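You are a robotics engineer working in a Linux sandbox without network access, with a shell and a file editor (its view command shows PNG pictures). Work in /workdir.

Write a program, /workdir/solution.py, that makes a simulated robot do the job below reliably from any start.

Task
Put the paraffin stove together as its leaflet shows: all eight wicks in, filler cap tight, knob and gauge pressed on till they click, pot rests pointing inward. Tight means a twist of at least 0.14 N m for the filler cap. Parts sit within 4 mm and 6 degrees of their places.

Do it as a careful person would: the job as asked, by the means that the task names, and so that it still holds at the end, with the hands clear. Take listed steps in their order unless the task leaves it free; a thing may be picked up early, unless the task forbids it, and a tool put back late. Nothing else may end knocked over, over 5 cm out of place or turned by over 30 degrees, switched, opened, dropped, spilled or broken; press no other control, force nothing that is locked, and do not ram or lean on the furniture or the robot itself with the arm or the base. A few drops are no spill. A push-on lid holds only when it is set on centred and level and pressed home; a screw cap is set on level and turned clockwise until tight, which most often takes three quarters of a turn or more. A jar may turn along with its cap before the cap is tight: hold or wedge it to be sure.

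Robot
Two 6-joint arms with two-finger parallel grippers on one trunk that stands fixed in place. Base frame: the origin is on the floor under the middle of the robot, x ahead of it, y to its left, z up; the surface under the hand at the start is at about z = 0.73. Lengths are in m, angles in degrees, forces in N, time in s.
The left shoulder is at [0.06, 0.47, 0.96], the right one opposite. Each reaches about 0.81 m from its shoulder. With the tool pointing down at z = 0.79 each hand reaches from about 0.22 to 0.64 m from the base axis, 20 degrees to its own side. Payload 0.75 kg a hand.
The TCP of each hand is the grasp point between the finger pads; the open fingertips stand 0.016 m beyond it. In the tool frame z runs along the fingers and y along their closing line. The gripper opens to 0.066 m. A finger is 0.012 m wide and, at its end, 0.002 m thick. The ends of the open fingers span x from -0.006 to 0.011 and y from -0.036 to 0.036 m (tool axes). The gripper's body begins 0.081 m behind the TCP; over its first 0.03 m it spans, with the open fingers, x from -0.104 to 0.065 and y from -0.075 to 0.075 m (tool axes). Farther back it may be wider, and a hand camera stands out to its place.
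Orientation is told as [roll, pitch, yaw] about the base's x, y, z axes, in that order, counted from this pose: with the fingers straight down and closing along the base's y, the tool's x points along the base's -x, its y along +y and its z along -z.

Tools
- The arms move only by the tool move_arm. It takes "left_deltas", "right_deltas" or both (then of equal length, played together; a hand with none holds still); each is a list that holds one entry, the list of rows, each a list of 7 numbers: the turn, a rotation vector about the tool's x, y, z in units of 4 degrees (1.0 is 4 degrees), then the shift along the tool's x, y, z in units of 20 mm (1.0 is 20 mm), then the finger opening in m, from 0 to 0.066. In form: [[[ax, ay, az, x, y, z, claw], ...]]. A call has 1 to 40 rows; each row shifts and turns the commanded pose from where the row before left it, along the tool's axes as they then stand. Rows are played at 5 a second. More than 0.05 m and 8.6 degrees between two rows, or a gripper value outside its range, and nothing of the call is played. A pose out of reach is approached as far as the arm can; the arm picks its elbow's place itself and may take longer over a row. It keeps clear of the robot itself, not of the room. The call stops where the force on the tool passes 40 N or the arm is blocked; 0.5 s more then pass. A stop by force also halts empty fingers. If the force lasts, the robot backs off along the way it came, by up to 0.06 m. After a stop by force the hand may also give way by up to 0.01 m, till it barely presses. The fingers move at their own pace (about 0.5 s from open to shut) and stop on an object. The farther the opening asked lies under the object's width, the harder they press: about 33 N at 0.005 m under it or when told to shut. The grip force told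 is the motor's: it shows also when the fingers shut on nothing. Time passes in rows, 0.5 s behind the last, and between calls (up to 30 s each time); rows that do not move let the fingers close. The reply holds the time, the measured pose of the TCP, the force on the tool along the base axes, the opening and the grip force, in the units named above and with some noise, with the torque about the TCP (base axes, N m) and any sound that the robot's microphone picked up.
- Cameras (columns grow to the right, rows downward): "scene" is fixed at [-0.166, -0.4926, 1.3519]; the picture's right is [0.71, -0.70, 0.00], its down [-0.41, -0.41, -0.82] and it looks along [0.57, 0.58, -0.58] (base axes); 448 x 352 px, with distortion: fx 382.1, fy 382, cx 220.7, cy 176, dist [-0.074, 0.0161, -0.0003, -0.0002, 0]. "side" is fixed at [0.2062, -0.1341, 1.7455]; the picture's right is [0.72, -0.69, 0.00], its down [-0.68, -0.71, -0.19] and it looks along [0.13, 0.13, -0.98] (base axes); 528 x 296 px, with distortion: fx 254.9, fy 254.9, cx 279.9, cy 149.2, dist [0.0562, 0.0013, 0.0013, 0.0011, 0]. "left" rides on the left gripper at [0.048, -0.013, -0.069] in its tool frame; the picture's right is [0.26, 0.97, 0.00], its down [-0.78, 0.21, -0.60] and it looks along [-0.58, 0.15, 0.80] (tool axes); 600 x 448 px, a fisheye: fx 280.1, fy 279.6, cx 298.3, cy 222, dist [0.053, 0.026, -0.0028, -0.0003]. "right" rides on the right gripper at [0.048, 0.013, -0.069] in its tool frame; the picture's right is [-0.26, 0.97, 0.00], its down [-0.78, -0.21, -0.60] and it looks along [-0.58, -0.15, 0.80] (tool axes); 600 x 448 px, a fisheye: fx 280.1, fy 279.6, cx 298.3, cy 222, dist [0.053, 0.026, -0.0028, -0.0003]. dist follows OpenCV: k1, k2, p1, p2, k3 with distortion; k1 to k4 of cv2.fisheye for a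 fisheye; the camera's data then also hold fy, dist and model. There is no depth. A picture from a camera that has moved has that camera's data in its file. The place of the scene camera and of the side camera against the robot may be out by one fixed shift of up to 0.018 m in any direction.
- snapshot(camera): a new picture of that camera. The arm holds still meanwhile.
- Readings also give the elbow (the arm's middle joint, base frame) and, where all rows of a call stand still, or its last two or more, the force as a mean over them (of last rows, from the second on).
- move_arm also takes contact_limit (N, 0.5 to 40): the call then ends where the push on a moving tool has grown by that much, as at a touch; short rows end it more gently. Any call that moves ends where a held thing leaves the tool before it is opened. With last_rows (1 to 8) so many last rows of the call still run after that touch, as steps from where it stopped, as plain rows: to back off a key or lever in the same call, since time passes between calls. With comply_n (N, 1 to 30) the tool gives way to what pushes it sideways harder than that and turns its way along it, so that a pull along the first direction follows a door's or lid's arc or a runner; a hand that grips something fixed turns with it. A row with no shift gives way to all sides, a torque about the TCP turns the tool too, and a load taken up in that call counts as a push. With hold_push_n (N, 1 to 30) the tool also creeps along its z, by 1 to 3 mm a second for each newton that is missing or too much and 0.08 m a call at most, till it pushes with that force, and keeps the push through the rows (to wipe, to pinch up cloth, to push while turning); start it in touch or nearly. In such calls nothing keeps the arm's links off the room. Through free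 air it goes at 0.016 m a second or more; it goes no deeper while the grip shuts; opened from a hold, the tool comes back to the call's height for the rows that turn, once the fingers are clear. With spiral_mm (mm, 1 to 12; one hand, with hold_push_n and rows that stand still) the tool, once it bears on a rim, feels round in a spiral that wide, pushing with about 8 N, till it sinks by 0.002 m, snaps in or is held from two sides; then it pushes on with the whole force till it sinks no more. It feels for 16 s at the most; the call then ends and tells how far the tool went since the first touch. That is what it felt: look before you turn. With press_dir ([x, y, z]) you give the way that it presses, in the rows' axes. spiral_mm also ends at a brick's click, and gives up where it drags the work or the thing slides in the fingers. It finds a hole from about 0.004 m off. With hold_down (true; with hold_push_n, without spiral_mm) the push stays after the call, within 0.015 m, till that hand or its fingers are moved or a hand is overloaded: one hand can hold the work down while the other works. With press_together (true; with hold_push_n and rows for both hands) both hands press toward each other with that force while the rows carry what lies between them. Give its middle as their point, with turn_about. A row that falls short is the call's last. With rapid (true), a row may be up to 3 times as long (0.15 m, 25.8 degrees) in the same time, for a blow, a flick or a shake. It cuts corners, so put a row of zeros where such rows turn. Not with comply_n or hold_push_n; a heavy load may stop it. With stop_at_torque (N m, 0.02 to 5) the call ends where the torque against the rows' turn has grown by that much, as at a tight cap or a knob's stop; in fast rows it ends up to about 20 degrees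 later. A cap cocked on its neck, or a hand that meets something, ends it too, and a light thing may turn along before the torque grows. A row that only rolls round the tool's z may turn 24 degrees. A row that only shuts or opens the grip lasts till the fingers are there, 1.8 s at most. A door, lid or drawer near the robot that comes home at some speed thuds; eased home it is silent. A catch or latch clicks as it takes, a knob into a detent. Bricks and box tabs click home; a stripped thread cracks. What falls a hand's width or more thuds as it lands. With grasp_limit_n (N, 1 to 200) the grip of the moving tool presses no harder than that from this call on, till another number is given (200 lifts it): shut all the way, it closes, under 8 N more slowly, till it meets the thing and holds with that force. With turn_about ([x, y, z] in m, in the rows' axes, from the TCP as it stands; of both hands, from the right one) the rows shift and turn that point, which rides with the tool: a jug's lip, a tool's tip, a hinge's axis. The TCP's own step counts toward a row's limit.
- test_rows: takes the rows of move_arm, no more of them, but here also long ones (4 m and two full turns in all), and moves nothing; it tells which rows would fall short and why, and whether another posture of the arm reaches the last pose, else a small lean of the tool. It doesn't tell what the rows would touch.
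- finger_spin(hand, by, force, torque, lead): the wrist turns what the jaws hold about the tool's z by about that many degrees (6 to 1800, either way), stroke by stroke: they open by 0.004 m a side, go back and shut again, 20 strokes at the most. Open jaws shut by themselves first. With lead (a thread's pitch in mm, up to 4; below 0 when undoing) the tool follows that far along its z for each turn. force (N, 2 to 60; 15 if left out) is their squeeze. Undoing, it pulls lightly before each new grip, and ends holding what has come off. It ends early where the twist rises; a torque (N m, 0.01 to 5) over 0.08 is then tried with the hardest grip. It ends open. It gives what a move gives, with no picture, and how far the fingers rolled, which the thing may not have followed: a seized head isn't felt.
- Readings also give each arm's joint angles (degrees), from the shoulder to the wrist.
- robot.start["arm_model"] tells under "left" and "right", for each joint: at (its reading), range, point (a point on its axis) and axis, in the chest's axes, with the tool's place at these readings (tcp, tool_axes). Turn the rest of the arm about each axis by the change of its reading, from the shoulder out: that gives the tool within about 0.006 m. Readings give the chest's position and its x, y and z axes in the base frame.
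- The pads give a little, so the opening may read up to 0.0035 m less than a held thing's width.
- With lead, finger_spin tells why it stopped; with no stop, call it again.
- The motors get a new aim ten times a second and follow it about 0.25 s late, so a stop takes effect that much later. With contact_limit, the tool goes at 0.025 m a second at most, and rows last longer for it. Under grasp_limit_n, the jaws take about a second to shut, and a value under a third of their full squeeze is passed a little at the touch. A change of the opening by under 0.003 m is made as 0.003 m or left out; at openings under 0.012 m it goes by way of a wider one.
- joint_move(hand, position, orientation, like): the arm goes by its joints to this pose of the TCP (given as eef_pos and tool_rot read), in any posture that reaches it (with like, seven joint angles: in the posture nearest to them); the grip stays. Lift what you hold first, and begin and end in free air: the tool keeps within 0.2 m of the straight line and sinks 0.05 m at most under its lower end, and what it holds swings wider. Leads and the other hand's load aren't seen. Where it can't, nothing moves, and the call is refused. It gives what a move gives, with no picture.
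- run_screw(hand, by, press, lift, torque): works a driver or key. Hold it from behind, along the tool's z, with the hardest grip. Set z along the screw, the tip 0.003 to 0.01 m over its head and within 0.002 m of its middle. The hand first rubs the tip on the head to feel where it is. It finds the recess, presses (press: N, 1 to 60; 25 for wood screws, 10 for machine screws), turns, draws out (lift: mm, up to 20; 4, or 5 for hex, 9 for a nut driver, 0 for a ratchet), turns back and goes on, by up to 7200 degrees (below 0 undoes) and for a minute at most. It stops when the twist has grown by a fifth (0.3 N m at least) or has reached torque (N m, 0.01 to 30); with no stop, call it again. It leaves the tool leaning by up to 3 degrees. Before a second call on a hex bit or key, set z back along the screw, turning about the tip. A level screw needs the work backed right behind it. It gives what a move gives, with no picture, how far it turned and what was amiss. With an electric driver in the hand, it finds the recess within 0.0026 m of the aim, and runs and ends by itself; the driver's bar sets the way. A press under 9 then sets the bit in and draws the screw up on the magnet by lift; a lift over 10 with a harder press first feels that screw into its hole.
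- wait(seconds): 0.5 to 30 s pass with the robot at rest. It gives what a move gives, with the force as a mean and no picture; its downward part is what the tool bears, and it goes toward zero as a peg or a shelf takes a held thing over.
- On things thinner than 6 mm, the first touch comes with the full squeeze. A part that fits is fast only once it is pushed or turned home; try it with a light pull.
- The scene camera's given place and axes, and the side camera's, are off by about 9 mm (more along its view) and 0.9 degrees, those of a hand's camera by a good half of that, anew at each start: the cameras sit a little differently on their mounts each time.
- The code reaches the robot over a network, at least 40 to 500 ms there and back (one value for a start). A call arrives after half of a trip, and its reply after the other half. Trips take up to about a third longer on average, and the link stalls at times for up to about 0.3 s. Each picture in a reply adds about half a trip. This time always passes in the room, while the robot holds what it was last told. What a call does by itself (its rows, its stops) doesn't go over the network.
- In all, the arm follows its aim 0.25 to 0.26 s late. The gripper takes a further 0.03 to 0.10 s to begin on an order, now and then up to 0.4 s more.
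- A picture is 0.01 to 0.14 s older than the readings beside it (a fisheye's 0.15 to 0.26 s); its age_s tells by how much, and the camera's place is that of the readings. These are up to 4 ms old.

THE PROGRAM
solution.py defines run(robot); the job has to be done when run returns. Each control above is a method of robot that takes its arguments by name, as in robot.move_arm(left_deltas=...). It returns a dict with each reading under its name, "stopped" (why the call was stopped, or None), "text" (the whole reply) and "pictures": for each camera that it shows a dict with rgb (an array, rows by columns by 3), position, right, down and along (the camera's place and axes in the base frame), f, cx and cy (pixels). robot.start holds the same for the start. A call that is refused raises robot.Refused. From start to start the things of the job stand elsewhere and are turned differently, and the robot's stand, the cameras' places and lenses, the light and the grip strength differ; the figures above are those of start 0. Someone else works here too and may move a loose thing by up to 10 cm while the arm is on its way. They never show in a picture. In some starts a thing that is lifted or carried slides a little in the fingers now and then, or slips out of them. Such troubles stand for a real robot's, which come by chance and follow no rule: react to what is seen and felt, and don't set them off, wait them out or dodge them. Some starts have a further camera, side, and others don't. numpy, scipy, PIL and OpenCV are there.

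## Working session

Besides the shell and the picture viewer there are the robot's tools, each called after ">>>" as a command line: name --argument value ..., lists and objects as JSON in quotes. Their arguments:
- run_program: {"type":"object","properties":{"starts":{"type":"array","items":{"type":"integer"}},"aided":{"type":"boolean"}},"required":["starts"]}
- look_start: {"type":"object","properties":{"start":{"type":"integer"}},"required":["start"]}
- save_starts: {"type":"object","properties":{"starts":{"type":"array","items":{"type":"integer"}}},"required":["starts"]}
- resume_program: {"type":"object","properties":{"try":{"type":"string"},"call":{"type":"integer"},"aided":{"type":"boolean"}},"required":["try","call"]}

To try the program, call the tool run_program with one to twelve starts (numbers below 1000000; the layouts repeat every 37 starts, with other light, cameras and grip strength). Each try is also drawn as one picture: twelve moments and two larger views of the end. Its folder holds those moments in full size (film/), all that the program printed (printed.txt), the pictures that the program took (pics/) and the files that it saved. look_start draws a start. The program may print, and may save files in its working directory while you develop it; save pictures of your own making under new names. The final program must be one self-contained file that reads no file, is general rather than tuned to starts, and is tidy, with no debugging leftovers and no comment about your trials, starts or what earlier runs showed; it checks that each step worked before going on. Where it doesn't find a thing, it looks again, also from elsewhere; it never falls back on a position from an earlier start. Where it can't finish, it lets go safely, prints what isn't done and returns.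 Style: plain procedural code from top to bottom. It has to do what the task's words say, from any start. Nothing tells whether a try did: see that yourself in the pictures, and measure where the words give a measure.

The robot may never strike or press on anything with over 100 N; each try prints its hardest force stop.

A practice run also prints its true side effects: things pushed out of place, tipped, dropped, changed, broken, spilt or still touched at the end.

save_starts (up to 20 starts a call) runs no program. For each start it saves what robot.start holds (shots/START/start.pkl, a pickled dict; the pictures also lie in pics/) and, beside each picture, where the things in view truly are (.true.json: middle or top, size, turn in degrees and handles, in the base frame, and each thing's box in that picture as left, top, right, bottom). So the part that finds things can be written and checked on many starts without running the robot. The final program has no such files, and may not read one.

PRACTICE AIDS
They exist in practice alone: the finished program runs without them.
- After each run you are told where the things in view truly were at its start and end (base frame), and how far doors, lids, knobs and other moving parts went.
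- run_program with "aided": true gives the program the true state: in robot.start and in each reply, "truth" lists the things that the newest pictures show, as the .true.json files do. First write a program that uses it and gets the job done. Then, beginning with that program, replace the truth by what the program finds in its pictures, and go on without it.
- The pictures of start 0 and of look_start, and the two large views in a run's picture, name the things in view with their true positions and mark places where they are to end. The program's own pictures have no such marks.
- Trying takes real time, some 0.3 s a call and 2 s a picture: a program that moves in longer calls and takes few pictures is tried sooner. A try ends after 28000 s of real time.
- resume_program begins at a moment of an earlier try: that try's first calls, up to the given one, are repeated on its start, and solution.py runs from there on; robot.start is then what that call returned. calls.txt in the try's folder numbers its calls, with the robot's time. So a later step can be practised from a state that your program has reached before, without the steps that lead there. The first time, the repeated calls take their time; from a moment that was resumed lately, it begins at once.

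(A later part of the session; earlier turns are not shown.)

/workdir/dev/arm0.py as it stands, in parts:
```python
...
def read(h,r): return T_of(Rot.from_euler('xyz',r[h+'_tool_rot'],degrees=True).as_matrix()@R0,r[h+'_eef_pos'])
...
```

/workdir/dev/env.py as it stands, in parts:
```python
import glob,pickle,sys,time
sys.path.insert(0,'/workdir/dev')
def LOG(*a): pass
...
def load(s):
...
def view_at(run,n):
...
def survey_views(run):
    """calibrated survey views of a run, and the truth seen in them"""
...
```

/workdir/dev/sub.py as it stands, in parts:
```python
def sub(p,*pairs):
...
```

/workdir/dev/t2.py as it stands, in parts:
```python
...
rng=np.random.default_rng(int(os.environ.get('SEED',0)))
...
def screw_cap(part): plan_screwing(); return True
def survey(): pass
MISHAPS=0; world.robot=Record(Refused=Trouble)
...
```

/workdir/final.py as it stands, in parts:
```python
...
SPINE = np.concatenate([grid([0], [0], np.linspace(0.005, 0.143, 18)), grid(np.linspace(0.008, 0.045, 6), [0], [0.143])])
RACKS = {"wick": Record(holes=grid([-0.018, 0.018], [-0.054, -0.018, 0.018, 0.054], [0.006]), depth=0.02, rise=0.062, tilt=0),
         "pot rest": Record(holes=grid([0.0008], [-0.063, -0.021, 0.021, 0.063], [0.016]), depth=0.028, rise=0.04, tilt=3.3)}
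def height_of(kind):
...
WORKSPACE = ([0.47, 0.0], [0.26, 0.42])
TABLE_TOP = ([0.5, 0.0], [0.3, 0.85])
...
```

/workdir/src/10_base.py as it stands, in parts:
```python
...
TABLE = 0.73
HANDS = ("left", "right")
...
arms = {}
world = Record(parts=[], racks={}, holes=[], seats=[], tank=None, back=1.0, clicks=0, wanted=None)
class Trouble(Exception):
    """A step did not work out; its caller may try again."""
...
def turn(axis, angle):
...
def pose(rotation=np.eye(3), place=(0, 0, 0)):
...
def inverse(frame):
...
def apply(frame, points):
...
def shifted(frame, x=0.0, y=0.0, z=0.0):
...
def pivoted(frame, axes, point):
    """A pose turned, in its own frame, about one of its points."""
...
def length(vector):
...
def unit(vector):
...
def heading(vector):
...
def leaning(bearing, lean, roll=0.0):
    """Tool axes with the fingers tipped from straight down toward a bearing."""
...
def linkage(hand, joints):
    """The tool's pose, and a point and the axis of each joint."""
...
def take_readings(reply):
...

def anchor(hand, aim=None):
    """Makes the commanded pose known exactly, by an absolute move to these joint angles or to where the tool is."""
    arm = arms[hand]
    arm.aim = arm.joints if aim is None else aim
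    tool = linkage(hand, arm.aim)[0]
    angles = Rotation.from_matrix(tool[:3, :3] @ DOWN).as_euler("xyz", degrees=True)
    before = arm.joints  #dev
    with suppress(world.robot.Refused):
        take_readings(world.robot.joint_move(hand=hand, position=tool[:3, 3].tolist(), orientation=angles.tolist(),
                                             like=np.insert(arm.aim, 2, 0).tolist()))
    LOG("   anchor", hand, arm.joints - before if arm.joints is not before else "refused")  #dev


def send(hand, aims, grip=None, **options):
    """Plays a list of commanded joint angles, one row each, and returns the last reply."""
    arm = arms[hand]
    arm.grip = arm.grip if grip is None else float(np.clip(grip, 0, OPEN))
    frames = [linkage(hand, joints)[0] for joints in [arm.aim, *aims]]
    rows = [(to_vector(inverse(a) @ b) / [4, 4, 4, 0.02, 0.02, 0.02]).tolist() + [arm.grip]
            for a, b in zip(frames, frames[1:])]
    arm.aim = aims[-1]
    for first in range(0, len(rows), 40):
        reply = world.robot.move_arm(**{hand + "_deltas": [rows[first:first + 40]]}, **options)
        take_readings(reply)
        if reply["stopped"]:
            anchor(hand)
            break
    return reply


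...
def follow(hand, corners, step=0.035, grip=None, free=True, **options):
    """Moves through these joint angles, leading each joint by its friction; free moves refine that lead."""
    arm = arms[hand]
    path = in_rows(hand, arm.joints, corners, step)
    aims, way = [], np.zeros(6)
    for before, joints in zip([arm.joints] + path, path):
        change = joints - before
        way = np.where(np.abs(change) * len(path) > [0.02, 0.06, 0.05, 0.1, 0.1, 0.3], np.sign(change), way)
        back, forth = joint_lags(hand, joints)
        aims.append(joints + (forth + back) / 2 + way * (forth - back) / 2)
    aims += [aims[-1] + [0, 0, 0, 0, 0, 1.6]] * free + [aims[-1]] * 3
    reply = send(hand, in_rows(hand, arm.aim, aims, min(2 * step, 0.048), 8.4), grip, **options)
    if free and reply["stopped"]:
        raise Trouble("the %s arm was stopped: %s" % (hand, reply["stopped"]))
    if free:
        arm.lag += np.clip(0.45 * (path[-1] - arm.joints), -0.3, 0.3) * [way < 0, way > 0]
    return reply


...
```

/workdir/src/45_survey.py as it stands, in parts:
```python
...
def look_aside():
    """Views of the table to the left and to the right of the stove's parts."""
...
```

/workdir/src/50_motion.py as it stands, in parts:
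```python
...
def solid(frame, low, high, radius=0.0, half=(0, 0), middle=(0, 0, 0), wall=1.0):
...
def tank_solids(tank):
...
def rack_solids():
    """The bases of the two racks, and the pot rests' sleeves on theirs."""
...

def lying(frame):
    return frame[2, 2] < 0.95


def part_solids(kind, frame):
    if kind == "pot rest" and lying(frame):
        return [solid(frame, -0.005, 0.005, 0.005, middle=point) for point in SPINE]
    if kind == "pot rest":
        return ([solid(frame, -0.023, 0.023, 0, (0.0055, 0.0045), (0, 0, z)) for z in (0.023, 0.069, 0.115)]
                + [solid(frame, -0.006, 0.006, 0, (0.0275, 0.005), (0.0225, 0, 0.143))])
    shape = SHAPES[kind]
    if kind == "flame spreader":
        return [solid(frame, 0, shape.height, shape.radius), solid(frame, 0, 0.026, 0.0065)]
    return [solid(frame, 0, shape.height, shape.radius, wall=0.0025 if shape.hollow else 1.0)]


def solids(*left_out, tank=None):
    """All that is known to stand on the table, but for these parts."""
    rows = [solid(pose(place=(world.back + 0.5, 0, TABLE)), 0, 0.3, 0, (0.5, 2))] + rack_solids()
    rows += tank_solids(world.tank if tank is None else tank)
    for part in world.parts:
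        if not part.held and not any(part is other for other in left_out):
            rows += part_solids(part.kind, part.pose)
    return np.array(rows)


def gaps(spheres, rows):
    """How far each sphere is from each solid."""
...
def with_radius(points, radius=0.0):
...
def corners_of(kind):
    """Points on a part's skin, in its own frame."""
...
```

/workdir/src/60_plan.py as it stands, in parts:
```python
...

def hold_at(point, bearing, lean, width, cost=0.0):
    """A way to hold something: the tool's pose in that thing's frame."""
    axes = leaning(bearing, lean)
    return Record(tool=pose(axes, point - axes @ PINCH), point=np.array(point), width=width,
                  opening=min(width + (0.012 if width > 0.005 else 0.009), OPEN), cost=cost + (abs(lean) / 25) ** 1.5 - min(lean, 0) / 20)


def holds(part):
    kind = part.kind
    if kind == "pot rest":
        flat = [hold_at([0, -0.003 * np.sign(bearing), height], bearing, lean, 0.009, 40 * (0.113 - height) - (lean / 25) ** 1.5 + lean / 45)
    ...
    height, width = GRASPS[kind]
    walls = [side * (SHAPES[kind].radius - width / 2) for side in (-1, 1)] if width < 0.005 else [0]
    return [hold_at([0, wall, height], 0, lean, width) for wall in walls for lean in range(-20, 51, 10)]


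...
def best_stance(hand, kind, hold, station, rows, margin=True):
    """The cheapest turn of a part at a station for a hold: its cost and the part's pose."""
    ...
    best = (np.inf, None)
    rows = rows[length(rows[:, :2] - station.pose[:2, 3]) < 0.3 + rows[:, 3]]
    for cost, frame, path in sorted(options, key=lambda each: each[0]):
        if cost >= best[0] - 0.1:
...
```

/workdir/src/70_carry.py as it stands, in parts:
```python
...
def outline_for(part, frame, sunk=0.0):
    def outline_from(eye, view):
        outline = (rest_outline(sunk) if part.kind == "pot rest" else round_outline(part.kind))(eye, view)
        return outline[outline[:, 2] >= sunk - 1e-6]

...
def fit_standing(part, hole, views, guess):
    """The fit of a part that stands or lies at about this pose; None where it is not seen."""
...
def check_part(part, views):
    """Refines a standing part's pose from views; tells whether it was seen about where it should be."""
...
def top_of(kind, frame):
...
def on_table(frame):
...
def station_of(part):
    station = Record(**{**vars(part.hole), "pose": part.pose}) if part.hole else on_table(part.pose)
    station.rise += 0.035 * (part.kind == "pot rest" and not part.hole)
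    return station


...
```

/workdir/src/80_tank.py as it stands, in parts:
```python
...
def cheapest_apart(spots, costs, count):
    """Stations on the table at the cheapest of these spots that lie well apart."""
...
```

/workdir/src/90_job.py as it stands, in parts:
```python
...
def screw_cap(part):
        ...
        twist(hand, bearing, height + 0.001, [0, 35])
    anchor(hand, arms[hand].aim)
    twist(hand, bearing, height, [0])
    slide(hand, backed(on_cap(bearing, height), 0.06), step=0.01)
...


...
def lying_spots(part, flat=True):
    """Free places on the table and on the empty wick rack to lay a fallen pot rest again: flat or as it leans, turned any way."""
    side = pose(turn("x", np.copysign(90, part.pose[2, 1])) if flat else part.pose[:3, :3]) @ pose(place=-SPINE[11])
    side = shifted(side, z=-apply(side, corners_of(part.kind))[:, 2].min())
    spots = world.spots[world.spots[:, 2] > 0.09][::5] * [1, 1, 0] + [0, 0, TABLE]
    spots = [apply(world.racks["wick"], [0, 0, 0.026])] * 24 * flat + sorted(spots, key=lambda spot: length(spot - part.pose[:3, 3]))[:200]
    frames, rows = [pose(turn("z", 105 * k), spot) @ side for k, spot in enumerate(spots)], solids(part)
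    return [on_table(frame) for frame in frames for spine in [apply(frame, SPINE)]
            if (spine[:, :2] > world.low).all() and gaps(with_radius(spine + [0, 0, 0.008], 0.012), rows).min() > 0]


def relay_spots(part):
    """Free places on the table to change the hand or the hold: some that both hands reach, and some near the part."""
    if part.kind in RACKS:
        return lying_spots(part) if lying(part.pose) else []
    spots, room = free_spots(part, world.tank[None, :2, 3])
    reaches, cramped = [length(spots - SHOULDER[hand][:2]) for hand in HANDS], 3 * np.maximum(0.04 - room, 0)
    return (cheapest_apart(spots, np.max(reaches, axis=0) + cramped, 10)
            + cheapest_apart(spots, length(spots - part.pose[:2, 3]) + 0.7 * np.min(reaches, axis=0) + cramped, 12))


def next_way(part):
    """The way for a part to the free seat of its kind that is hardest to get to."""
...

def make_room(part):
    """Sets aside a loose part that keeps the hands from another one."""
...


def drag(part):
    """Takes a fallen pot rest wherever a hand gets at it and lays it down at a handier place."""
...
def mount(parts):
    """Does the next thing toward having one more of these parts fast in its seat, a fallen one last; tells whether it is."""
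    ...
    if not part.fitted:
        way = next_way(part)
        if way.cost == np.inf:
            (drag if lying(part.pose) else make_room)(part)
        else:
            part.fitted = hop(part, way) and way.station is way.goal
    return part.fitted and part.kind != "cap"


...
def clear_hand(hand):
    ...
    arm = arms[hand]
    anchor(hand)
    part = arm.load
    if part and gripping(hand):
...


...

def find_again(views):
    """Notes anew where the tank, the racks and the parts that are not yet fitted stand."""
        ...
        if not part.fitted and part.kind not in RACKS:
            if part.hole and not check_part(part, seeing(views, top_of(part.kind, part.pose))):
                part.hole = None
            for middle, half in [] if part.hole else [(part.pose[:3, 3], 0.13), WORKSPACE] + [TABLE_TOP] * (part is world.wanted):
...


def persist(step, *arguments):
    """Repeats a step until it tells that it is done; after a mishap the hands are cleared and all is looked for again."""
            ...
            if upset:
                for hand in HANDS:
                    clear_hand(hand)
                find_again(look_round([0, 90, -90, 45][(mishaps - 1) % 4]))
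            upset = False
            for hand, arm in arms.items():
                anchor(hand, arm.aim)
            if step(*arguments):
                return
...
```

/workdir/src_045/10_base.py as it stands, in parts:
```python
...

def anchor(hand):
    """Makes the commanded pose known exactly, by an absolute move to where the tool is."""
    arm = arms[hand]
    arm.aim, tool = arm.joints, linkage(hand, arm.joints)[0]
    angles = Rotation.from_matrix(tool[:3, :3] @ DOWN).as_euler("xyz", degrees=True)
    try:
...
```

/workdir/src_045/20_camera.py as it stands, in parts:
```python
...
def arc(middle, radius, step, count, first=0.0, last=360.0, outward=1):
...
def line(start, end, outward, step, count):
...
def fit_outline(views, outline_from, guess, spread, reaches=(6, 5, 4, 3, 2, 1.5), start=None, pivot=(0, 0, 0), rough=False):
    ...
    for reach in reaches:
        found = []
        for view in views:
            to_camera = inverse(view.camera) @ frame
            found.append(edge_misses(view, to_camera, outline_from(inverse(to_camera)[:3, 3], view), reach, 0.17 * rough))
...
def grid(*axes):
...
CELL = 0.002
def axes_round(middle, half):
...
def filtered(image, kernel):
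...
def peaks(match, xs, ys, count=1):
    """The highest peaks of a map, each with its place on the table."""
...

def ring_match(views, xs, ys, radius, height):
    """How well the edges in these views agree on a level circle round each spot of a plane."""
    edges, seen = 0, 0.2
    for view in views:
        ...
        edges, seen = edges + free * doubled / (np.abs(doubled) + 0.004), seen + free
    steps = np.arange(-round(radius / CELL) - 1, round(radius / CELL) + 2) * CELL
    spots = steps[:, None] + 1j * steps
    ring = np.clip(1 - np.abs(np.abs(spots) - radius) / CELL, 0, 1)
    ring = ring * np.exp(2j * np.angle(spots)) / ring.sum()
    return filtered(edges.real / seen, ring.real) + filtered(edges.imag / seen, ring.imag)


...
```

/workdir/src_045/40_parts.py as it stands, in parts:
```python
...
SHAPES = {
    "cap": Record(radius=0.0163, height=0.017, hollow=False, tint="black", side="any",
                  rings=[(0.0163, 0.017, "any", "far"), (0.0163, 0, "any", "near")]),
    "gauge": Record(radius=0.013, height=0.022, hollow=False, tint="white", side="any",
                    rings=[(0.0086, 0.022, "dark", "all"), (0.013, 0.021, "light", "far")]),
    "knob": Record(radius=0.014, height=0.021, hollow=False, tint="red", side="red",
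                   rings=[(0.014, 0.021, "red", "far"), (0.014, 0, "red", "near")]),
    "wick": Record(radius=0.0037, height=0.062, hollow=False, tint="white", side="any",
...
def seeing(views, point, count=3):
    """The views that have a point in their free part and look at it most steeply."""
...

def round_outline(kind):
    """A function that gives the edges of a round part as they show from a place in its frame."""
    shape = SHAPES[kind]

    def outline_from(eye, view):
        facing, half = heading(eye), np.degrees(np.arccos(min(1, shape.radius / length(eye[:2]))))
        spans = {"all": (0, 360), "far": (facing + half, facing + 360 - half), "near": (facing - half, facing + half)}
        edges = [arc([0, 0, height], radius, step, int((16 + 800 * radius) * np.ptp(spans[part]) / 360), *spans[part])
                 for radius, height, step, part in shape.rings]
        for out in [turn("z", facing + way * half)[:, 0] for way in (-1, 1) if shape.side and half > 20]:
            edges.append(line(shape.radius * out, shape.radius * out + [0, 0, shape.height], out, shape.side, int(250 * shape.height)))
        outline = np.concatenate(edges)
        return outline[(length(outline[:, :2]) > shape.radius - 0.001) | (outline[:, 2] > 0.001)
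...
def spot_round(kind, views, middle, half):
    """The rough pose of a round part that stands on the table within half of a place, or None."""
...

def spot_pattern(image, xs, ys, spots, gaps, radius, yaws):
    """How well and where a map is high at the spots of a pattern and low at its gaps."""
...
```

View /workdir/v/m.jpg

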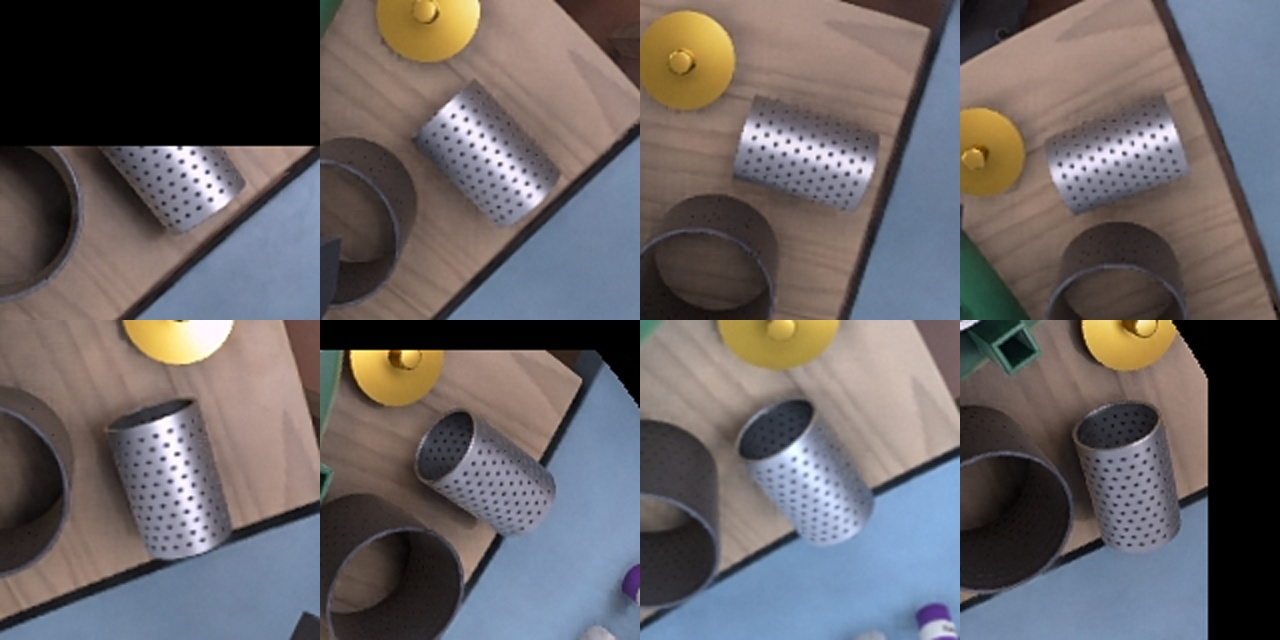

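```bash
cd /workdir; cp -r src src_048; cat > /tmp/e2.py <<'E'
import sys; sys.path.insert(0,'/workdir/dev')
from sub import sub
sub('10_base.py',
'''def anchor(hand, aim=None):
    """Makes the commanded pose known exactly, by an absolute move to these joint angles or to where the tool is."""
    arm = arms[hand]
    arm.aim = arm.joints if aim is None else aim
    tool = linkage(hand, arm.aim)[0]
''','''def anchor(hand):
    """Makes the commanded pose known exactly, by an absolute move to where the tool is."""
    arm = arms[hand]
    arm.aim, tool = arm.joints, linkage(hand, arm.joints)[0]
''',
'''        reply = world.robot.move_arm(**{hand + "_deltas": [rows[first:first + 40]]}, **options)
        take_readings(reply)
        if reply["stopped"]:
''','''        reply = dict(world.robot.move_arm(**{hand + "_deltas": [rows[first:first + 40]]}, **options))
        take_readings(reply)
        if not reply["stopped"] and hand + " hand out of reach" in reply["text"]:
            reply["stopped"] = "it fell short"
        if reply["stopped"]:
''',
'''    if free and reply["stopped"]:
        raise Trouble("the %s arm was stopped: %s" % (hand, reply["stopped"]))
''','''    if free and (reply["stopped"] or np.abs(path[-1] - arm.joints).max() > 6):
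        raise Trouble("the %s arm was stopped: %s" % (hand, reply["stopped"] or "it is off its way"))
''')
sub('20_camera.py',
'''def ring_match(views, xs, ys, radius, height):
    """How well the edges in these views agree on a level circle round each spot of a plane."""
''','''def edge_map(views, xs, ys, height):
    """The edges on which these views agree on a level plane, as complex numbers with twice the angle of their normals."""
''',
'''    steps = np.arange(-round(radius / CELL) - 1, round(radius / CELL) + 2) * CELL
    spots = steps[:, None] + 1j * steps
    ring = np.clip(1 - np.abs(np.abs(spots) - radius) / CELL, 0, 1)
    ring = ring * np.exp(2j * np.angle(spots)) / ring.sum()
    return filtered(edges.real / seen, ring.real) + filtered(edges.imag / seen, ring.imag)
''','''    return edges / seen


def edge_match(edges, outline, width=CELL):
    """How well a map of edges shows a level outline round each spot."""
    steps = CELL * np.arange(size := -int((np.abs(outline[:, :2]).max() + width) / CELL), 1 - size)
    distances = length(grid(steps, steps)[:, None] - outline[:, :2])
    weights = np.clip(1 - distances.min(axis=1) / width, 0, 1)
    kernel = (weights * (outline[distances.argmin(axis=1), 6:8] @ [1, 1j]) ** 2 / weights.sum()).reshape(len(steps), -1)
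    return filtered(edges.real, kernel.real) + filtered(edges.imag, kernel.imag)
''')
sub('40_parts.py',
'''tint="red", side="red",
                   rings=[(0.014, 0.021, "red", "far"), (0.014, 0, "red", "near")]),''','''tint="red", side="any",
                   rings=[(0.014, 0.021, "red", "far"), (0.014, 0, "any", "near")]),''',
'''def round_outline(kind):
    """A function that gives the edges of a round part as they show from a place in its frame."""
    shape = SHAPES[kind]

    def outline_from(eye, view):
''','''def lying(frame):
    return frame[2, 2] < 0.95


def round_outline(kind, tipped):
    """A function that gives the edges of a round part, upright or tipped over, as they show from a place in its frame."""
    shape = SHAPES[kind]

    def outline_from(eye, view):
        rings = shape.rings
        if tipped:
            rings = [(shape.radius, end, "any", "all" if way * (eye[2] - end) > 0.03 else "near") for end, way in ((0, -1), (shape.height, 1))]
''',
'''                 for radius, height, step, part in shape.rings]''','''                 for radius, height, step, part in rings]''',
'''            edges.append(line(shape.radius * out, shape.radius * out + [0, 0, shape.height], out, shape.side, int(250 * shape.height)))
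''','''            step = "any" if tipped else shape.side
            edges.append(line(shape.radius * out, shape.radius * out + [0, 0, shape.height], out, step, int(250 * shape.height)))
''',
'''    found = []
    for match, place in peaks(ring_match(views, xs, ys, shape.radius, TABLE + shape.height), xs, ys, 6):
''','''    ring, found = arc([0, 0, 0], shape.radius, "any", int(6000 * shape.radius)), []
    for match, place in peaks(edge_match(edge_map(views, xs, ys, TABLE + shape.height), ring), xs, ys, 6):
''',
'''def spot_pattern(''','''def on_side(kind, place, yaw):
    """The pose of a round part that lies on its side with its middle over a place."""
    shape = SHAPES[kind]
    return pose(turn("z", yaw) @ turn("y", 90), place + [0, 0, shape.radius]) @ pose(place=(0, 0, -shape.height / 2))


def spot_tipped(kind, views, middle, half):
    """Rough poses of a round part that lies on its side within half of a place."""
    shape = SHAPES[kind]
    xs, ys = axes_round(middle, np.add(half, shape.height))
    corners = np.multiply([[1, -1, 0], [1, 1, 0], [-1, 1, 0], [-1, -1, 0]], [shape.height / 2, shape.radius, 0])
    edges, matches = edge_map(views, xs, ys, TABLE + shape.radius), []
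    for yaw in range(0, 180, 6):
        turned = corners @ turn("z", yaw).T
        box = np.concatenate([line(a, b, unit(a + b), "any", 40) for a, b in zip(turned, np.roll(turned, 1, axis=0))])
        matches.append(edge_match(edges, box, 2 * CELL))
    yaws = 6 * np.argmax(matches, axis=0)
    return [on_side(kind, place, yaws[xs.searchsorted(place[0]), ys.searchsorted(place[1])])
            for _, place in peaks(np.max(matches, axis=0), xs, ys, 12)]


def spot_pattern(''')
sub('50_motion.py',
'''def lying(frame):
    return frame[2, 2] < 0.95


''','',
'''    shape = SHAPES[kind]
    if kind == "flame spreader":
''','''    shape = SHAPES[kind]
    if lying(frame):
        return [solid(frame, -shape.radius, shape.radius, 0.003, (0, 0), (0, side * (shape.radius - 0.003), z))
                for side, z in grid([-1, -0.5, 0, 0.5, 1], np.linspace(0.003, shape.height - 0.003, 8))]
    if kind == "flame spreader":
''',
'''    """All that is known to stand on the table, but for these parts."""
    rows = [solid(pose(place=(world.back + 0.5, 0, TABLE)), 0, 0.3, 0, (0.5, 2))] + rack_solids()
    rows += tank_solids(world.tank if tank is None else tank)
''','''    """The robot's own slab and all that is known to stand on the table, but for these parts."""
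    rows = [solid(pose(), 0, 0.84, 0, (0.18, 0.65)), solid(pose(place=(world.back + 0.5, 0, TABLE)), 0, 0.3, 0, (0.5, 2))]
    rows += rack_solids() + tank_solids(world.tank if tank is None else tank)
''')
sub('60_plan.py',
'''    rows = rows[length(rows[:, :2] - station.pose[:2, 3]) < 0.3 + rows[:, 3]]
''','''    rows = rows[gaps(with_radius([station.pose[:3, 3]]), rows)[0] < 0.3]
''')
sub('70_carry.py','else round_outline(part.kind))(eye, view)','else round_outline(part.kind, lying(frame)))(eye, view)')
sub('90_job.py','''    anchor(hand, arms[hand].aim)
''','''    anchor(hand)
''','''            for hand, arm in arms.items():
                anchor(hand, arm.aim)
''','''            for hand in HANDS:
                anchor(hand)
''')
E
python3 /tmp/e2.py; python3 dev/build.py; cat > dev/t14.py <<'E'
exec(open('/workdir/dev/env.py').read())
import re
def rounds(run):
    """the views of each look_round after a trouble"""
    L=open('/workdir/runs/%s/log.txt'%run).read().splitlines(); out=[]; a=None
    for l in L:
        if 'TROUBLE' in l: a=int(l.split()[0])
        elif a and ' tank ' in l: out.append((a,int(l.split()[0]))); a=None
    return out
def views_in(run,lo,hi): return [view_at(run,int(f[-8:-4])) for f in sorted(glob.glob('/workdir/runs/%s/views/*.pkl'%run)) if lo<int(f[-8:-4])<=hi]
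if __name__=='__main__':
  for run,ks in [('048_start57',[0,1]),('044_start1000',[0,1]),('044_start1002',[1,2]),('044_start1003',[1,2]),('048_start60',[0]),('048_start59',[0]),('048_start66',[0])]:
    for k in ks:
        V=views_in(run,*rounds(run)[k]); part=[p for p in world.parts if p.kind=='inner sleeve'][0]; part.fallen=True; part.hole=None
        T=[t for v in V for t in (v.truth or []) if t['name']=='inner sleeve'][-1]; t0=time.time()
        C=spot_tipped(part.kind,V,*WORKSPACE); t1=time.time(); res=[]
        for fr in C:
            S=seeing(V,apply(fr,[0,0,0.037]),5); fit=fit_standing(part,None,S,fr) if S else None
            res.append('%s%s'%('*' if length(apply(fr,[0,0,0.037])-T['centre'])<0.02 else '','%.2f/%d:%.0f'%(fit.share,fit.count,1000*length(apply(fit.pose,[0,0,0.037])-T['centre'])) if fit else '-'))
        print(run,k,len(V),np.array(T['centre']),T['tilt'],*res,'%.0fs %.0fs'%(t1-t0,time.time()-t1),flush=True)
E
python3 dev/t14.py
```

```text
2174 lines []
048_start57 0 14 [0.32 0.28 0.76] 90 - - - - - - - - - 0.53/172:480 *0.67/272:5 - 1s 16s
048_start57 1 22 [0.32 0.28 0.76] 90 - - - - - - *0.83/292:5 - 0.51/155:477 - - - 1s 14s
044_start1000 0 14 [-0.    0.21  0.07] 90 - - - - - - - - - - - 0.53/169:1119 1s 15s
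044_start1000 1 22 [-0.    0.21  0.07] 90 - - - - - - 0.52/161:935 - - - - - 1s 15s
044_start1002 1 22 [0.34 0.22 0.76] 90 - - - - - 0.51/105:326 - - - - - - 1s 14s
044_start1002 2 22 [0.34 0.22 0.76] 90 - - - - - - - - *0.77/301:7 - - - 1s 17s
044_start1003 1 22 [0.3  0.01 0.77] 0 - - - - - - - *- - - - - 1s 16s
044_start1003 2 22 [0.24 0.22 0.76] 90 - - *0.77/238:2 - - - - - - - - - 1s 17s
048_start60 0 14 [0.28 0.19 0.77] 0 - - - - - - - - - - - - 1s 14s
048_start59 0 14 [0.29 0.37 0.77] 0 - - 0.53/180:460 - - - - - - - - - 1s 14s
048_start66 0 14 [0.34 0.1  0.86] 0 - - - - - - - 0.53/167:413 - - - - 1s 15s
```

```bash
cd /workdir; cat > dev/t15.py <<'E'
__name__='x'; exec(open('/workdir/dev/t14.py').read())
def variant(kind,views,middle,half,width,zf,mode):
    shape = SHAPES[kind]
    xs, ys = axes_round(middle, np.add(half, shape.height))
    corners = np.multiply([[1, -1, 0], [1, 1, 0], [-1, 1, 0], [-1, -1, 0]], [shape.height / 2, shape.radius, 0])
    edges, matches = edge_map(views, xs, ys, TABLE + zf*shape.radius), []
    for yaw in range(0, 180, 6):
        turned = corners @ turn("z", yaw).T
        m=np.array([edge_match(edges,line(a, b, unit(a + b), "any", 40),width*CELL) for a, b in zip(turned, np.roll(turned, 1, axis=0))])
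        m=np.maximum(m,0)
        matches.append({'min':m.min(0),'geo':(m+0.02).prod(0)**.25,'sum':m.mean(0)}[mode])
    return peaks(np.max(matches, axis=0), xs, ys, 40)
for run,ks in [('048_start57',[0,1,2]),('044_start1002',[1,2,3]),('044_start1003',[2,3])]:
    for k in ks:
        V=views_in(run,*rounds(run)[k]); T=[t for v in V for t in (v.truth or []) if t['name']=='inner sleeve']; out=[]
        for w,zf,mode in [(2,1,'sum'),(2,1,'geo'),(2,1,'min'),(2,1.4,'geo'),(2,1.4,'min'),(3,1.4,'geo'),(1.5,1.3,'geo')]:
            P=variant('inner sleeve',V,*WORKSPACE,w,zf,mode); r=[i for i,(m,p) in enumerate(P) if length((p-T[-1]['centre'])[:2])<0.012]
            out.append('%d(%.2f/%.2f)'%(r[0],P[r[0]][0],P[0][0]) if r else '-')
        print(run,k,'moved %.0f'%(1000*length(np.array(T[0]['centre'])-T[-1]['centre'])),*out,flush=True)
E
python3 dev/t15.py
```

```text
048_start57 0 moved 0 36(0.23/0.44) 32(0.15/0.26) - 4(0.18/0.22) 15(0.08/0.11) 19(0.14/0.20) 15(0.18/0.25)
048_start57 1 moved 0 10(0.30/0.46) 5(0.19/0.27) 8(0.10/0.14) 0(0.23/0.23) 0(0.16/0.16) 0(0.20/0.20) 1(0.24/0.26)
048_start57 2 moved 0 12(0.26/0.43) 14(0.17/0.25) 10(0.08/0.13) 0(0.25/0.25) 0(0.16/0.16) 0(0.21/0.21) 0(0.24/0.24)
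044_start1002 1 moved 0 - - - 0(0.23/0.23) 0(0.14/0.14) 0(0.20/0.20) 3(0.21/0.23)
044_start1002 2 moved 0 19(0.20/0.38) 4(0.18/0.23) 6(0.09/0.11) 0(0.22/0.22) 0(0.15/0.15) 0(0.20/0.20) 0(0.23/0.23)
044_start1002 3 moved 0 - - - 0(0.25/0.25) 0(0.15/0.15) 0(0.21/0.21) 0(0.23/0.23)
044_start1003 2 moved 0 9(0.24/0.38) 1(0.23/0.23) 2(0.14/0.15) - 0(0.22/0.22) - 0(0.29/0.29)
044_start1003 3 moved 0 - - - - - - -
```

```bash
cd /workdir; cat > /tmp/e3.py <<'E'
import sys; sys.path.insert(0,'/workdir/dev')
from sub import sub
sub('40_parts.py','''edge_map(views, xs, ys, TABLE + shape.radius), []''','''edge_map(views, xs, ys, TABLE + 1.4 * shape.radius), []''',
'''        box = np.concatenate([line(a, b, unit(a + b), "any", 40) for a, b in zip(turned, np.roll(turned, 1, axis=0))])
        matches.append(edge_match(edges, box, 2 * CELL))
''','''        sides = [edge_match(edges, line(a, b, unit(a + b), "any", 40), 2 * CELL) for a, b in zip(turned, np.roll(turned, 1, axis=0))]
        matches.append(np.prod(np.maximum(sides, 0) + 0.02, axis=0))
''','xs, ys, 12)]','xs, ys, 8)]')
E
python3 /tmp/e3.py; sed -i "s/('048_start57',\[0,1\]),('044_start1000',\[0,1\]),('044_start1002',\[1,2\]),('044_start1003',\[1,2\])/('048_start57',[0,1,2,3]),('044_start1002',[1,2,3]),('044_start1003',[2,3,4])/" dev/t14.py; python3 dev/t14.py; cat > dev/t16.py <<'E'
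exec(open('/workdir/dev/env.py').read())
import collections
R=collections.defaultdict(list)
for run in sorted(glob.glob('/workdir/runs/04[58]_*')):
    run=run.split('/')[-1]; V=survey_views(run); vars(world).update(world.old); out=[]
    for part in world.parts[:7]:
        fr=spot_round(part.kind,V,*WORKSPACE)
        if fr is None: out.append('%s none'%part.kind); continue
        d=length((fr-part.pose)[:2,3])
        fit=fit_standing(part,None,seeing(V,top_of(part.kind,fr),5),fr); R[part.kind].append(fit.share if fit else 0)
        if d>0.003 or not fit: out.append('%s d%.0f %s'%(part.kind,d*1000,fit is not None))
    print(run,*out,flush=True)
for k,r in R.items(): print(k,np.percentile(r,[0,10,50]))
E
python3 dev/t16.py | grep -v "^04[58]_start[0-9]*$"
```

```text
048_start57 0 14 [0.32 0.28 0.76] 90 - - - - *0.67/273:5 - - *0.67/271:5 3s 13s
048_start57 1 22 [0.32 0.28 0.76] 90 *0.83/281:5 *0.84/294:5 - - - - - - 3s 12s
048_start57 2 22 [0.32 0.28 0.76] 90 *0.85/255:5 *0.80/288:5 - - - - - - 3s 12s
048_start57 3 22 [0.32 0.28 0.76] 90 - - - *0.83/306:5 - - *0.84/293:5 - 3s 11s
044_start1002 1 22 [0.34 0.22 0.76] 90 *0.63/256:7 - - - - - - 0.50/167:302 3s 11s
044_start1002 2 22 [0.34 0.22 0.76] 90 *0.77/302:7 - - - - - - - 3s 11s
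044_start1002 3 22 [0.34 0.22 0.76] 90 *0.66/249:7 - - - - - - - 3s 12s
044_start1003 2 22 [0.24 0.22 0.76] 90 *0.77/235:2 - - - - - - - 3s 12s
044_start1003 3 14 [0.27 0.84 0.03] 90 - - - - - - - - 3s 9s
044_start1003 4 22 [0.27 0.84 0.03] 90 - - - - - - - - 3s 11s
048_start60 0 14 [0.28 0.19 0.77] 0 - - - - - *- - - 3s 9s
048_start59 0 14 [0.29 0.37 0.77] 0 - - - - - 0.54/124:502 - - 3s 7s
048_start66 0 14 [0.34 0.1  0.86] 0 - - - - - - - - 3s 8s
cap [0.83 0.86 0.96]
gauge [0.79 0.84 0.93]
knob [0.75 0.82 0.94]
inner sleeve [0.55 0.61 0.71]
outer sleeve [0.57 0.6  0.65]
heat shield [0.68 0.77 0.82]
flame spreader [0.59 0.69 0.82]
```

```bash
cd /workdir; cat > /tmp/e4.py <<'E'
import sys; sys.path.insert(0,'/workdir/dev')
from sub import sub
sub('50_motion.py',
'''        return [solid(frame, -shape.radius, shape.radius, 0.003, (0, 0), (0, side * (shape.radius - 0.003), z))
                for side, z in grid([-1, -0.5, 0, 0.5, 1], np.linspace(0.003, shape.height - 0.003, 8))]
''','''        level = pose(turn("z", heading(frame[:, 2])), apply(frame, [0, 0, shape.height / 2]))
        half = apply(inverse(level) @ frame, corners_of(kind)).max(axis=0)
        return [solid(level, -half[2], half[2], 0, half[:2])]
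''')
sub('60_plan.py',
'''def hold_at(point, bearing, lean, width, cost=0.0):
    """A way to hold something: the tool's pose in that thing's frame."""
    axes = leaning(bearing, lean)
''','''def hold_at(point, bearing, lean, width, cost=0.0, roll=0.0):
    """A way to hold something: the tool's pose in that thing's frame."""
    axes = leaning(bearing, lean, roll)
''',
'''    return [hold_at([0, wall, height], 0, lean, width) for wall in walls for lean in range(-20, 51, 10)]
''','''    ways = [(lean, 0) for lean in range(-20, 51, 10)] + [way for way in grid([42, 50, 58, 75, 90, 110], [0, 180]) if lying(part.pose)]
    return [hold_at([0, wall, height], 0, lean, width, roll=roll) for wall in walls for lean, roll in ways]
''')
sub('70_carry.py','''(part.kind == "pot rest" and not part.hole)''','''(lying(part.pose) or (part.kind == "pot rest" and not part.hole))''')
sub('90_job.py',
'''    """Free places on the table and on the empty wick rack to lay a fallen pot rest again: flat or as it leans, turned any way."""
    side = pose(turn("x", np.copysign(90, part.pose[2, 1])) if flat else part.pose[:3, :3]) @ pose(place=-SPINE[11])
    side = shifted(side, z=-apply(side, corners_of(part.kind))[:, 2].min())
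    spots = world.spots[world.spots[:, 2] > 0.09][::5] * [1, 1, 0] + [0, 0, TABLE]
    spots = [apply(world.racks["wick"], [0, 0, 0.026])] * 24 * flat + sorted(spots, key=lambda spot: length(spot - part.pose[:3, 3]))[:200]
    frames, rows = [pose(turn("z", 105 * k), spot) @ side for k, spot in enumerate(spots)], solids(part)
    return [on_table(frame) for frame in frames for spine in [apply(frame, SPINE)]
            if (spine[:, :2] > world.low).all() and gaps(with_radius(spine + [0, 0, 0.008], 0.012), rows).min() > 0]
''','''    """Free places to lay a fallen part again, flat or as it leans and turned any way; a pot rest may go on the empty wick rack."""
    skin, rows = corners_of(part.kind), solids(part)
    side = pose(turn("x", np.copysign(90, part.pose[2, 1])) if flat else part.pose[:3, :3]) @ pose(place=-skin.mean(axis=0))
    side = shifted(side, z=-apply(side, skin)[:, 2].min())
    spots = world.spots[world.spots[:, 2] > 0.09][::5] * [1, 1, 0] + [0, 0, TABLE]
    spots = sorted(spots, key=lambda spot: length(spot - part.pose[:3, 3]))[:200]
    spots += [apply(world.racks["wick"], [0, 0, 0.026])] * 24 * (flat and part.kind == "pot rest")
    frames = [pose(turn("z", 105 * k), spot) @ side for k, spot in enumerate(spots)]
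    return [on_table(frame) for frame in frames for points in [apply(frame, skin)]
            if (points[:, :2] > world.low).all() and gaps(with_radius(points + [0, 0, 0.009], 0.008), rows).min() > 0]
''',
'''    if part.kind in RACKS:
        return lying_spots(part) if lying(part.pose) else []
''','''    flat = lying_spots(part) if lying(part.pose) else []
    if part.kind in RACKS:
        return flat
''',
'''    return (cheapest_apart(spots, np.max(reaches, axis=0) + cramped, 10)''','''    return (flat[:60] + cheapest_apart(spots, np.max(reaches, axis=0) + cramped, 10)''',
'''def make_room(part):''','''def choose_top(part):
    """A sleeve is alike at both ends: of one that lies, takes that end for the top by which it is handier to stand it up."""
    first, cost = part.pose, next_way(part).cost
    part.pose = pivoted(first, turn("x", 180), [0, 0, height_of(part.kind) / 2])
    if next_way(part).cost > cost:
        part.pose = first


def make_room(part):''',
'''        way = next_way(part)
        if way.cost == np.inf:
            (drag if lying(part.pose) else make_room)(part)
        else:
''','''        if lying(part.pose) and part.kind not in RACKS:
            choose_top(part)
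        way = next_way(part)
        if way.cost == np.inf and lying(part.pose) and part.kind == "pot rest":
            drag(part)
        elif way.cost == np.inf:
            make_room(part)
        else:
''',
'''def find_again(views):''','''def fit_best(part, views, guesses, least):
    """Puts a loose part at the best fit near these poses; tells whether one was good enough."""
    fits = [fit_standing(part, None, seeing(views, top_of(part.kind, frame), 5), frame) for frame in guesses if frame is not None]
    fits = [fit for fit in fits if fit and fit.share > least]
    if fits:
        part.pose = max(fits, key=lambda fit: fit.share).pose
        LOG("again:", part.kind, part.pose[:3, 3], part.pose[:3, 2], [round(fit.share, 2) for fit in fits])  #dev
    return bool(fits)


def find_round(part, views):
    """Looks for a round part where it was and then all over; for the wanted one also farther off, and for a sleeve on its side."""
    if part.hole and check_part(part, seeing(views, top_of(part.kind, part.pose))):
        return
    part.hole, wanted = None, part is world.wanted
    for area in [(part.pose[:3, 3], 0.13), WORKSPACE] + [TABLE_TOP] * wanted:
        views = views + (look_aside() if area is TABLE_TOP else [])
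        if fit_best(part, views, [spot_round(part.kind, views, *area)], 0.5):
            return
        if wanted and SHAPES[part.kind].hollow:
            part.fallen = True
            if fit_best(part, views, spot_tipped(part.kind, views, *area), 0.58):
                return
    LOG("again:", part.kind, None)  #dev


def find_again(views):''')
s=open('/workdir/src/90_job.py').read()
a=s.index('            if part.hole and not check_part(part, seeing(views, top_of(part.kind, part.pose))):\n                part.hole = None'); b=s.index('def persist')
s=s[:a]+'            find_round(part, views)\n\n\n'+s[b:]
open('/workdir/src/90_job.py','w').write(s)
E
python3 /tmp/e4.py; python3 dev/build.py; sed -i 's/^def survey(): pass/def survey(): pass\ndef anchor(hand): pass/' dev/t2.py; cat > dev/t17.py <<'E'
exec(open('/workdir/dev/t2.py').read().split('MISHAPS')[0])
def hop(part,way):
    print(' %s:%s%.0f/%d%s'%(part.kind[:2],way.hand[0],way.cost,np.degrees(np.arccos(-way.hold.tool[2,2])),'' if way.station is way.goal else '_' if lying(way.station.pose) else '>'),end='') if LOUD else None
    s=way.station; st=best_stance(way.hand,part.kind,way.hold,s,solids(part))[1]; part.pose=st if st is not None else s.pose; part.hole=s if s.depth else None
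    return True
world.robot=Record(Refused=Trouble)
import copy,io,contextlib
kind=sys.argv[1]
for run in sys.argv[2:]:
    n,a,w=pickle.load(open(glob.glob(f'/workdir/runs/{run}/ck/*{kind}*')[0],'rb')); arms.update(a); vars(world).update(w)
    base=pickle.dumps({k:v for k,v in vars(world).items() if k!='robot'}); LOUD=True
    for trial in range(3):
        vars(world).update(pickle.loads(base))
        part=[p for p in world.parts if p.kind.startswith(kind)][0]
        while True:
            c=part.pose[:2,3]+rng.normal(0,0.08,2)
            fr=on_side(part.kind,np.r_[c,TABLE],rng.uniform(0,360))
            if gaps(with_radius(apply(fr,corners_of(part.kind))),solids(part)).min()>0.001 and c[0]>0.25: break
        part.pose=fr; part.hole=None; t0=time.time()
        print(run,c,'%4.0f'%heading(fr[:,2]),end='')
        try:
            for k in range(6):
                if mount([part]): break
        except Trouble as e: print(' !!!',e,end='')
        print(' (%.0fs)'%(time.time()-t0),flush=True)
E
(timeout 550 python3 dev/t17.py inner 048_start5{6,7,8,9} 048_start6{0,1} > /tmp/a.txt 2>&1 &) ; timeout 550 python3 dev/t2.py $(seq 0 23) 2>&1 | sed 's/ wi:[lr][0-9]\/[0-9]*//g' | cut -c1-260; cat /tmp/a.txt
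```

```text
2209 lines []
0 [ 0.55 -0.05] ou:l4/0 ca:l5/0 kn:l4/0 Pr8 Pr0 Pl0 ca:l5/0 ga:r4/0 kn:l4/0 in:l4/10 ou:l5/10 he:l4/0 fl:l5/10 po:r6/29 po:r6/19 po:r6/10 po:r13/68 -> [ 0.35 -0.02] (11s)
1 [0.6  0.03] fl:l4/0 ca:r4/0 kn:l4/0 Pr32 Pr16 Pl0 ca:r4/0 ga:r5/10 kn:l4/0 in:l4/10 ou:l4/0 he:l6/19 fl:l5/10 po:r9/10> po:l4/0 po:r9/52 po:r7/40 po:r9/52 -> [0.38 0.02] (9s)
2 [0.56 0.06] ca:l5/10 ga:l4/0 Pl8 Pl0 Pl0 ca:l5/10 ga:l4/0 kn:r18/50> kn:r7/19 in:l4/0 ou:l4/0 he:l4/0 fl:l4/0 po:r9/52 po:r9/19> po:l4/0 po:r6/29 po:r10/52 -> [0.4  0.04] (9s)
3 [0.53 0.02] fl:l5/0 ca:l4/0 ga:l4/0 Pl8 Pl0 Pl0 ca:l4/0 ga:l4/0 kn:l7/10 in:l4/0 ou:l4/0 he:l4/0 fl:l5/0 po:r10/10> po:r19/52> po:l6/10 po:r10/10> po:l6/19 po:r13/68 po:l5/19 -> [0.37 0.07] (10s)
4 [ 0.49 -0.02] fl:l5/0 in:l4/0 ca:l5/10 Pr0 Pl0 ca:l4/0 ga:r5/10 kn:l4/0 in:l4/0 ou:l4/0 he:l4/0 fl:l5/0 po:r9/10> po:r11/0> po:r6/29 po:l9/19 po:r5/10 po:r5/19 -> [0.35 0.01] (11s)
5 [0.56 0.06] ou:l4/0 in:l4/0 ca:l4/0 kn:l5/10 ga:l4/0 Pl8 Pl0 Pl0 ca:l4/0 ga:l4/0 kn:r4/10 in:l4/0 ou:l4/0 he:l4/0 fl:l4/0 po:r10/10> po:l6/10 po:r10/10> po:l5/10 po:r8/52 po:r5/19 -> [0.35 0.08] (10s)
6 [0.51 0.13] fl:l4/0 kn:l4/0 Pl0 Pl0 ca:r4/0 ga:r9/10> ga:l4/10 kn:l4/0 in:l4/0 ou:l4/0 he:l4/0 fl:l4/0 po:l9/29 po:l8/50 po:r7/40 po:r8/52 -> [0.35 0.11] (10s)
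7 [ 0.53 -0.  ] in:l4/0 kn:l5/0 ga:l5/10 Pl16 Pl0 Pl0 ca:l5/10 ga:l7/19 kn:l5/0 in:l4/0 ou:l4/0 he:l4/0 fl:l4/0 po:r10/19> po:l4/0 po:r9/52 po:r6/29 po:r9/52 -> [0.36 0.02] (9s)
8 [0.53 0.03] ca:l4/0 ga:l5/10 Pl8 Pl0 ca:l4/0 ga:l7/19 kn:l4/0 in:l4/0 ou:l4/0 he:l4/0 fl:l5/0 po:r10/10> po:l6/29 po:r12/40> po:r14/10> po:l9/19 po:r7/40 po:r23/68> po:r8/40 -> [0.4  0.04] (9s)
9 [ 0.59 -0.1 ] he:l6/19 ou:l4/0 fl:r5/0 kn:l7/29 Pl40 Pl32 Pr24 ca:l4/0 Pr16 Pl0 ca:l4/0 ga:r4/0 kn:l5/0 in:l4/10 ou:l4/0 he:l4/0 fl:r6/10 po:r9/40 po:r9/52 po:r6/29 po:r7/40 -> [0.39 0.01] (10s)
10 [0.58 0.05] ca:l4/0 kn:r5/10 ga:l4/10 Pl8 Pl0 Pl0 ca:l5/10 ga:l6/19 kn:r7/19 in:l4/0 ou:l4/0 he:l4/0 fl:l5/0 po:r9/52 po:r9/19> po:l4/0 po:r7/40 po:r10/52 -> [0.39 0.03] (9s)
11 [0.57 0.05] ou:l4/0 fl:l4/0 ca:l4/0 kn:l4/0 Pl16 Pl8 Pl0 Pl0 ca:l4/0 ga:r6/19 kn:l4/0 in:l4/0 ou:l4/0 he:l4/0 fl:l4/0 po:r11/19> po:r12/50> po:l6/19 po:r9/52 po:l6/19 po:r8/50 -> [0.39 0.09] (11s)
12 [0.51 0.12] fl:l4/0 ca:l4/0 ga:l4/0 Pl0 Pl0 Pl0 ca:l4/0 ga:l4/0 kn:l5/19 in:l4/0 ou:l4/0 he:l4/0 fl:l4/0 po:r10/19> po:l6/10 po:r8/52 po:r8/50 po:r8/52 -> [0.35 0.09] (9s)
13 [0.51 0.04] ca:l4/0 kn:l4/10 Pl0 Pl0 ca:l4/0 ga:l19/40 kn:l4/0 in:l4/10 ou:l4/0 he:l4/0 fl:l5/10 po:r9/10> po:l4/0 po:r8/52 po:r5/19 po:r8/52 -> [0.4  0.03] (10s)
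14 [0.53 0.11] fl:l4/0 ca:l5/10 kn:l4/0 Pl0 Pl0 Pl0 ca:l5/10 ga:l4/10 kn:l4/0 in:l4/0 ou:l4/0 he:l4/0 fl:l4/0 po:r11/19> po:r15/52> po:l5/10 po:r11/19> po:l5/10 po:r6/40 po:l4/10 -> [0.36 0.12] (10s)
15 [0.61 0.09] fl:l4/0 ca:l4/0 ga:l5/19 Pl16 Pl0 ca:l4/0 ga:l6/19 kn:r10/0> kn:l7/19 in:l4/0 ou:l4/0 he:l6/29 fl:l5/0 po:r12/50> po:l4/0 po:r9/59 po:r16/52> po:r8/50 po:r8/52 -> [0.43 0.07] (10s)
16 [ 0.54 -0.01] in:l4/0 Pr16 fl:l5/0 Pl8 Pl0 Pl0 ca:l4/0 ga:l5/19 kn:r9/29 in:l4/0 ou:l4/0 he:l4/0 fl:l5/0 po:r9/50 po:r9/19> po:r11/10> po:l7/19 po:r5/19 po:r7/29 -> [0.38 0.05] (10s)
17 [0.47 0.07] ga:l4/0 Pl0 Pl0 ca:l4/0 ga:l4/0 kn:r5/10 in:l4/0 ou:l4/0 he:l4/0 fl:l4/0 po:r9/10> po:l5/19 po:r11/29> po:l4/0 po:r15/52> po:r5/10 po:r10/52 -> [0.34 0.05] (9s)
18 [0.59 0.06] ou:l4/0 in:l4/0 kn:l5/10 ga:l4/0 Pl16 Pl0 Pl0 ca:l5/0 ga:l4/0 kn:l6/10 in:l4/0 ou:l4/0 he:l4/10 fl:l4/0 po:r13/29> po:l6/10 po:r16/52> po:r16/52> po:l6/19 po:l5/19 po:r8/52 -> [0.4  0.09] (9s)
19 [0.56 0.21] in:l4/0 ca:l4/0 kn:l4/0 ga:l5/10 Pl0 Pl0 Pl0 Pl0 ca:l4/0 ga:l5/10 kn:l4/0 in:l4/0 ou:l4/0 he:l4/0 fl:l5/10 po:l7/29 po:l7/29 po:l7/40 po:l14/50> po:l6/29 -> [0.35 0.2 ] (8s)
20 [0.54 0.05] ca:r4/10 ga:l4/0 Pl8 Pl0 Pl0 ca:l9/29 ga:l4/0 kn:r4/10 in:l4/0 ou:l4/0 he:l4/0 fl:l4/0 po:r10/29> po:r11/10> po:l6/19 po:l6/19 po:r8/52 po:r14/52> po:r6/29 -> [0.37 0.05] (8s)
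21 [0.51 0.08] fl:l4/0 ca:l4/10 Pl0 Pl0 ca:l4/0 ga:l5/19 kn:l12/40> kn:l4/10 in:l4/0 ou:l4/0 he:l4/0 fl:l4/0 po:r11/40> po:r11/10> po:l6/19 po:r8/52 po:l6/19 po:r7/40 -> [0.37 0.07] (10s)
22 [0.56 0.16] fl:l5/10 kn:l5/0 ga:l4/0 Pl0 Pl0 Pl0 ca:l4/0 ga:l4/0 kn:l5/0 in:l4/0 ou:l4/0 he:l4/0 fl:l5/10 po:r10/40> po:l4/0 po:r10/29> po:l4/10 po:r6/40 po:r7/50 -> [0.35 0.11] (8s)
23 [0.56 0.  ] ou:l4/0 fl:l4/0 ca:l4/0 ga:l5/19 Pl16 Pl0 Pl0 ca:l4/0 ga:l4/0 kn:r9/0> kn:l6/0 in:l4/0 ou:l4/0 he:l4/0 fl:l4/0 po:r10/59 po:r10/10> po:l6/19 po:r10/10> po:l5/19 po:r8/40 -> [0.38 0.06] (11s)
048_start56 [0.32 0.49]   15 in:l6/40 (1s)
048_start56 [0.31 0.46]  -31 in:l8/58 (1s)
048_start56 [0.41 0.58] -164 in:l7/40 (1s)
048_start57 [0.32 0.37]   10 in:l6/40 (1s)
048_start57 [0.33 0.3 ]  112 in:l6/40 (12s)
048_start57 [0.4  0.35]  141 in:l6/40 (1s)
048_start58 [0.27 0.45] -136 in:l6/40 (1s)
048_start58 [0.44 0.44]  -77 in:l6/40 (1s)
048_start58 [0.26 0.24]   33 in:l10/58 (10s)
048_start59 [0.41 0.48]  131 in:l6/40 (1s)
048_start59 [0.33 0.52]   -2 in:l6/40 (1s)
048_start59 [0.25 0.28] -104 in:l6/40 (11s)
048_start60 [0.33 0.24]  -98 in:l8/50 (1s)
048_start60 [0.3  0.27]  -40 in:l9/58 (1s)
048_start60 [0.32 0.27]   96 in:l6/40 (1s)
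048_start61 [0.34 0.24]    6 in:l9/58 (1s)
048_start61 [0.3 0.3]  -26 in:l9/58 (1s)
048_start61 [0.29 0.22]   45 in:l9/58 (1s)
```

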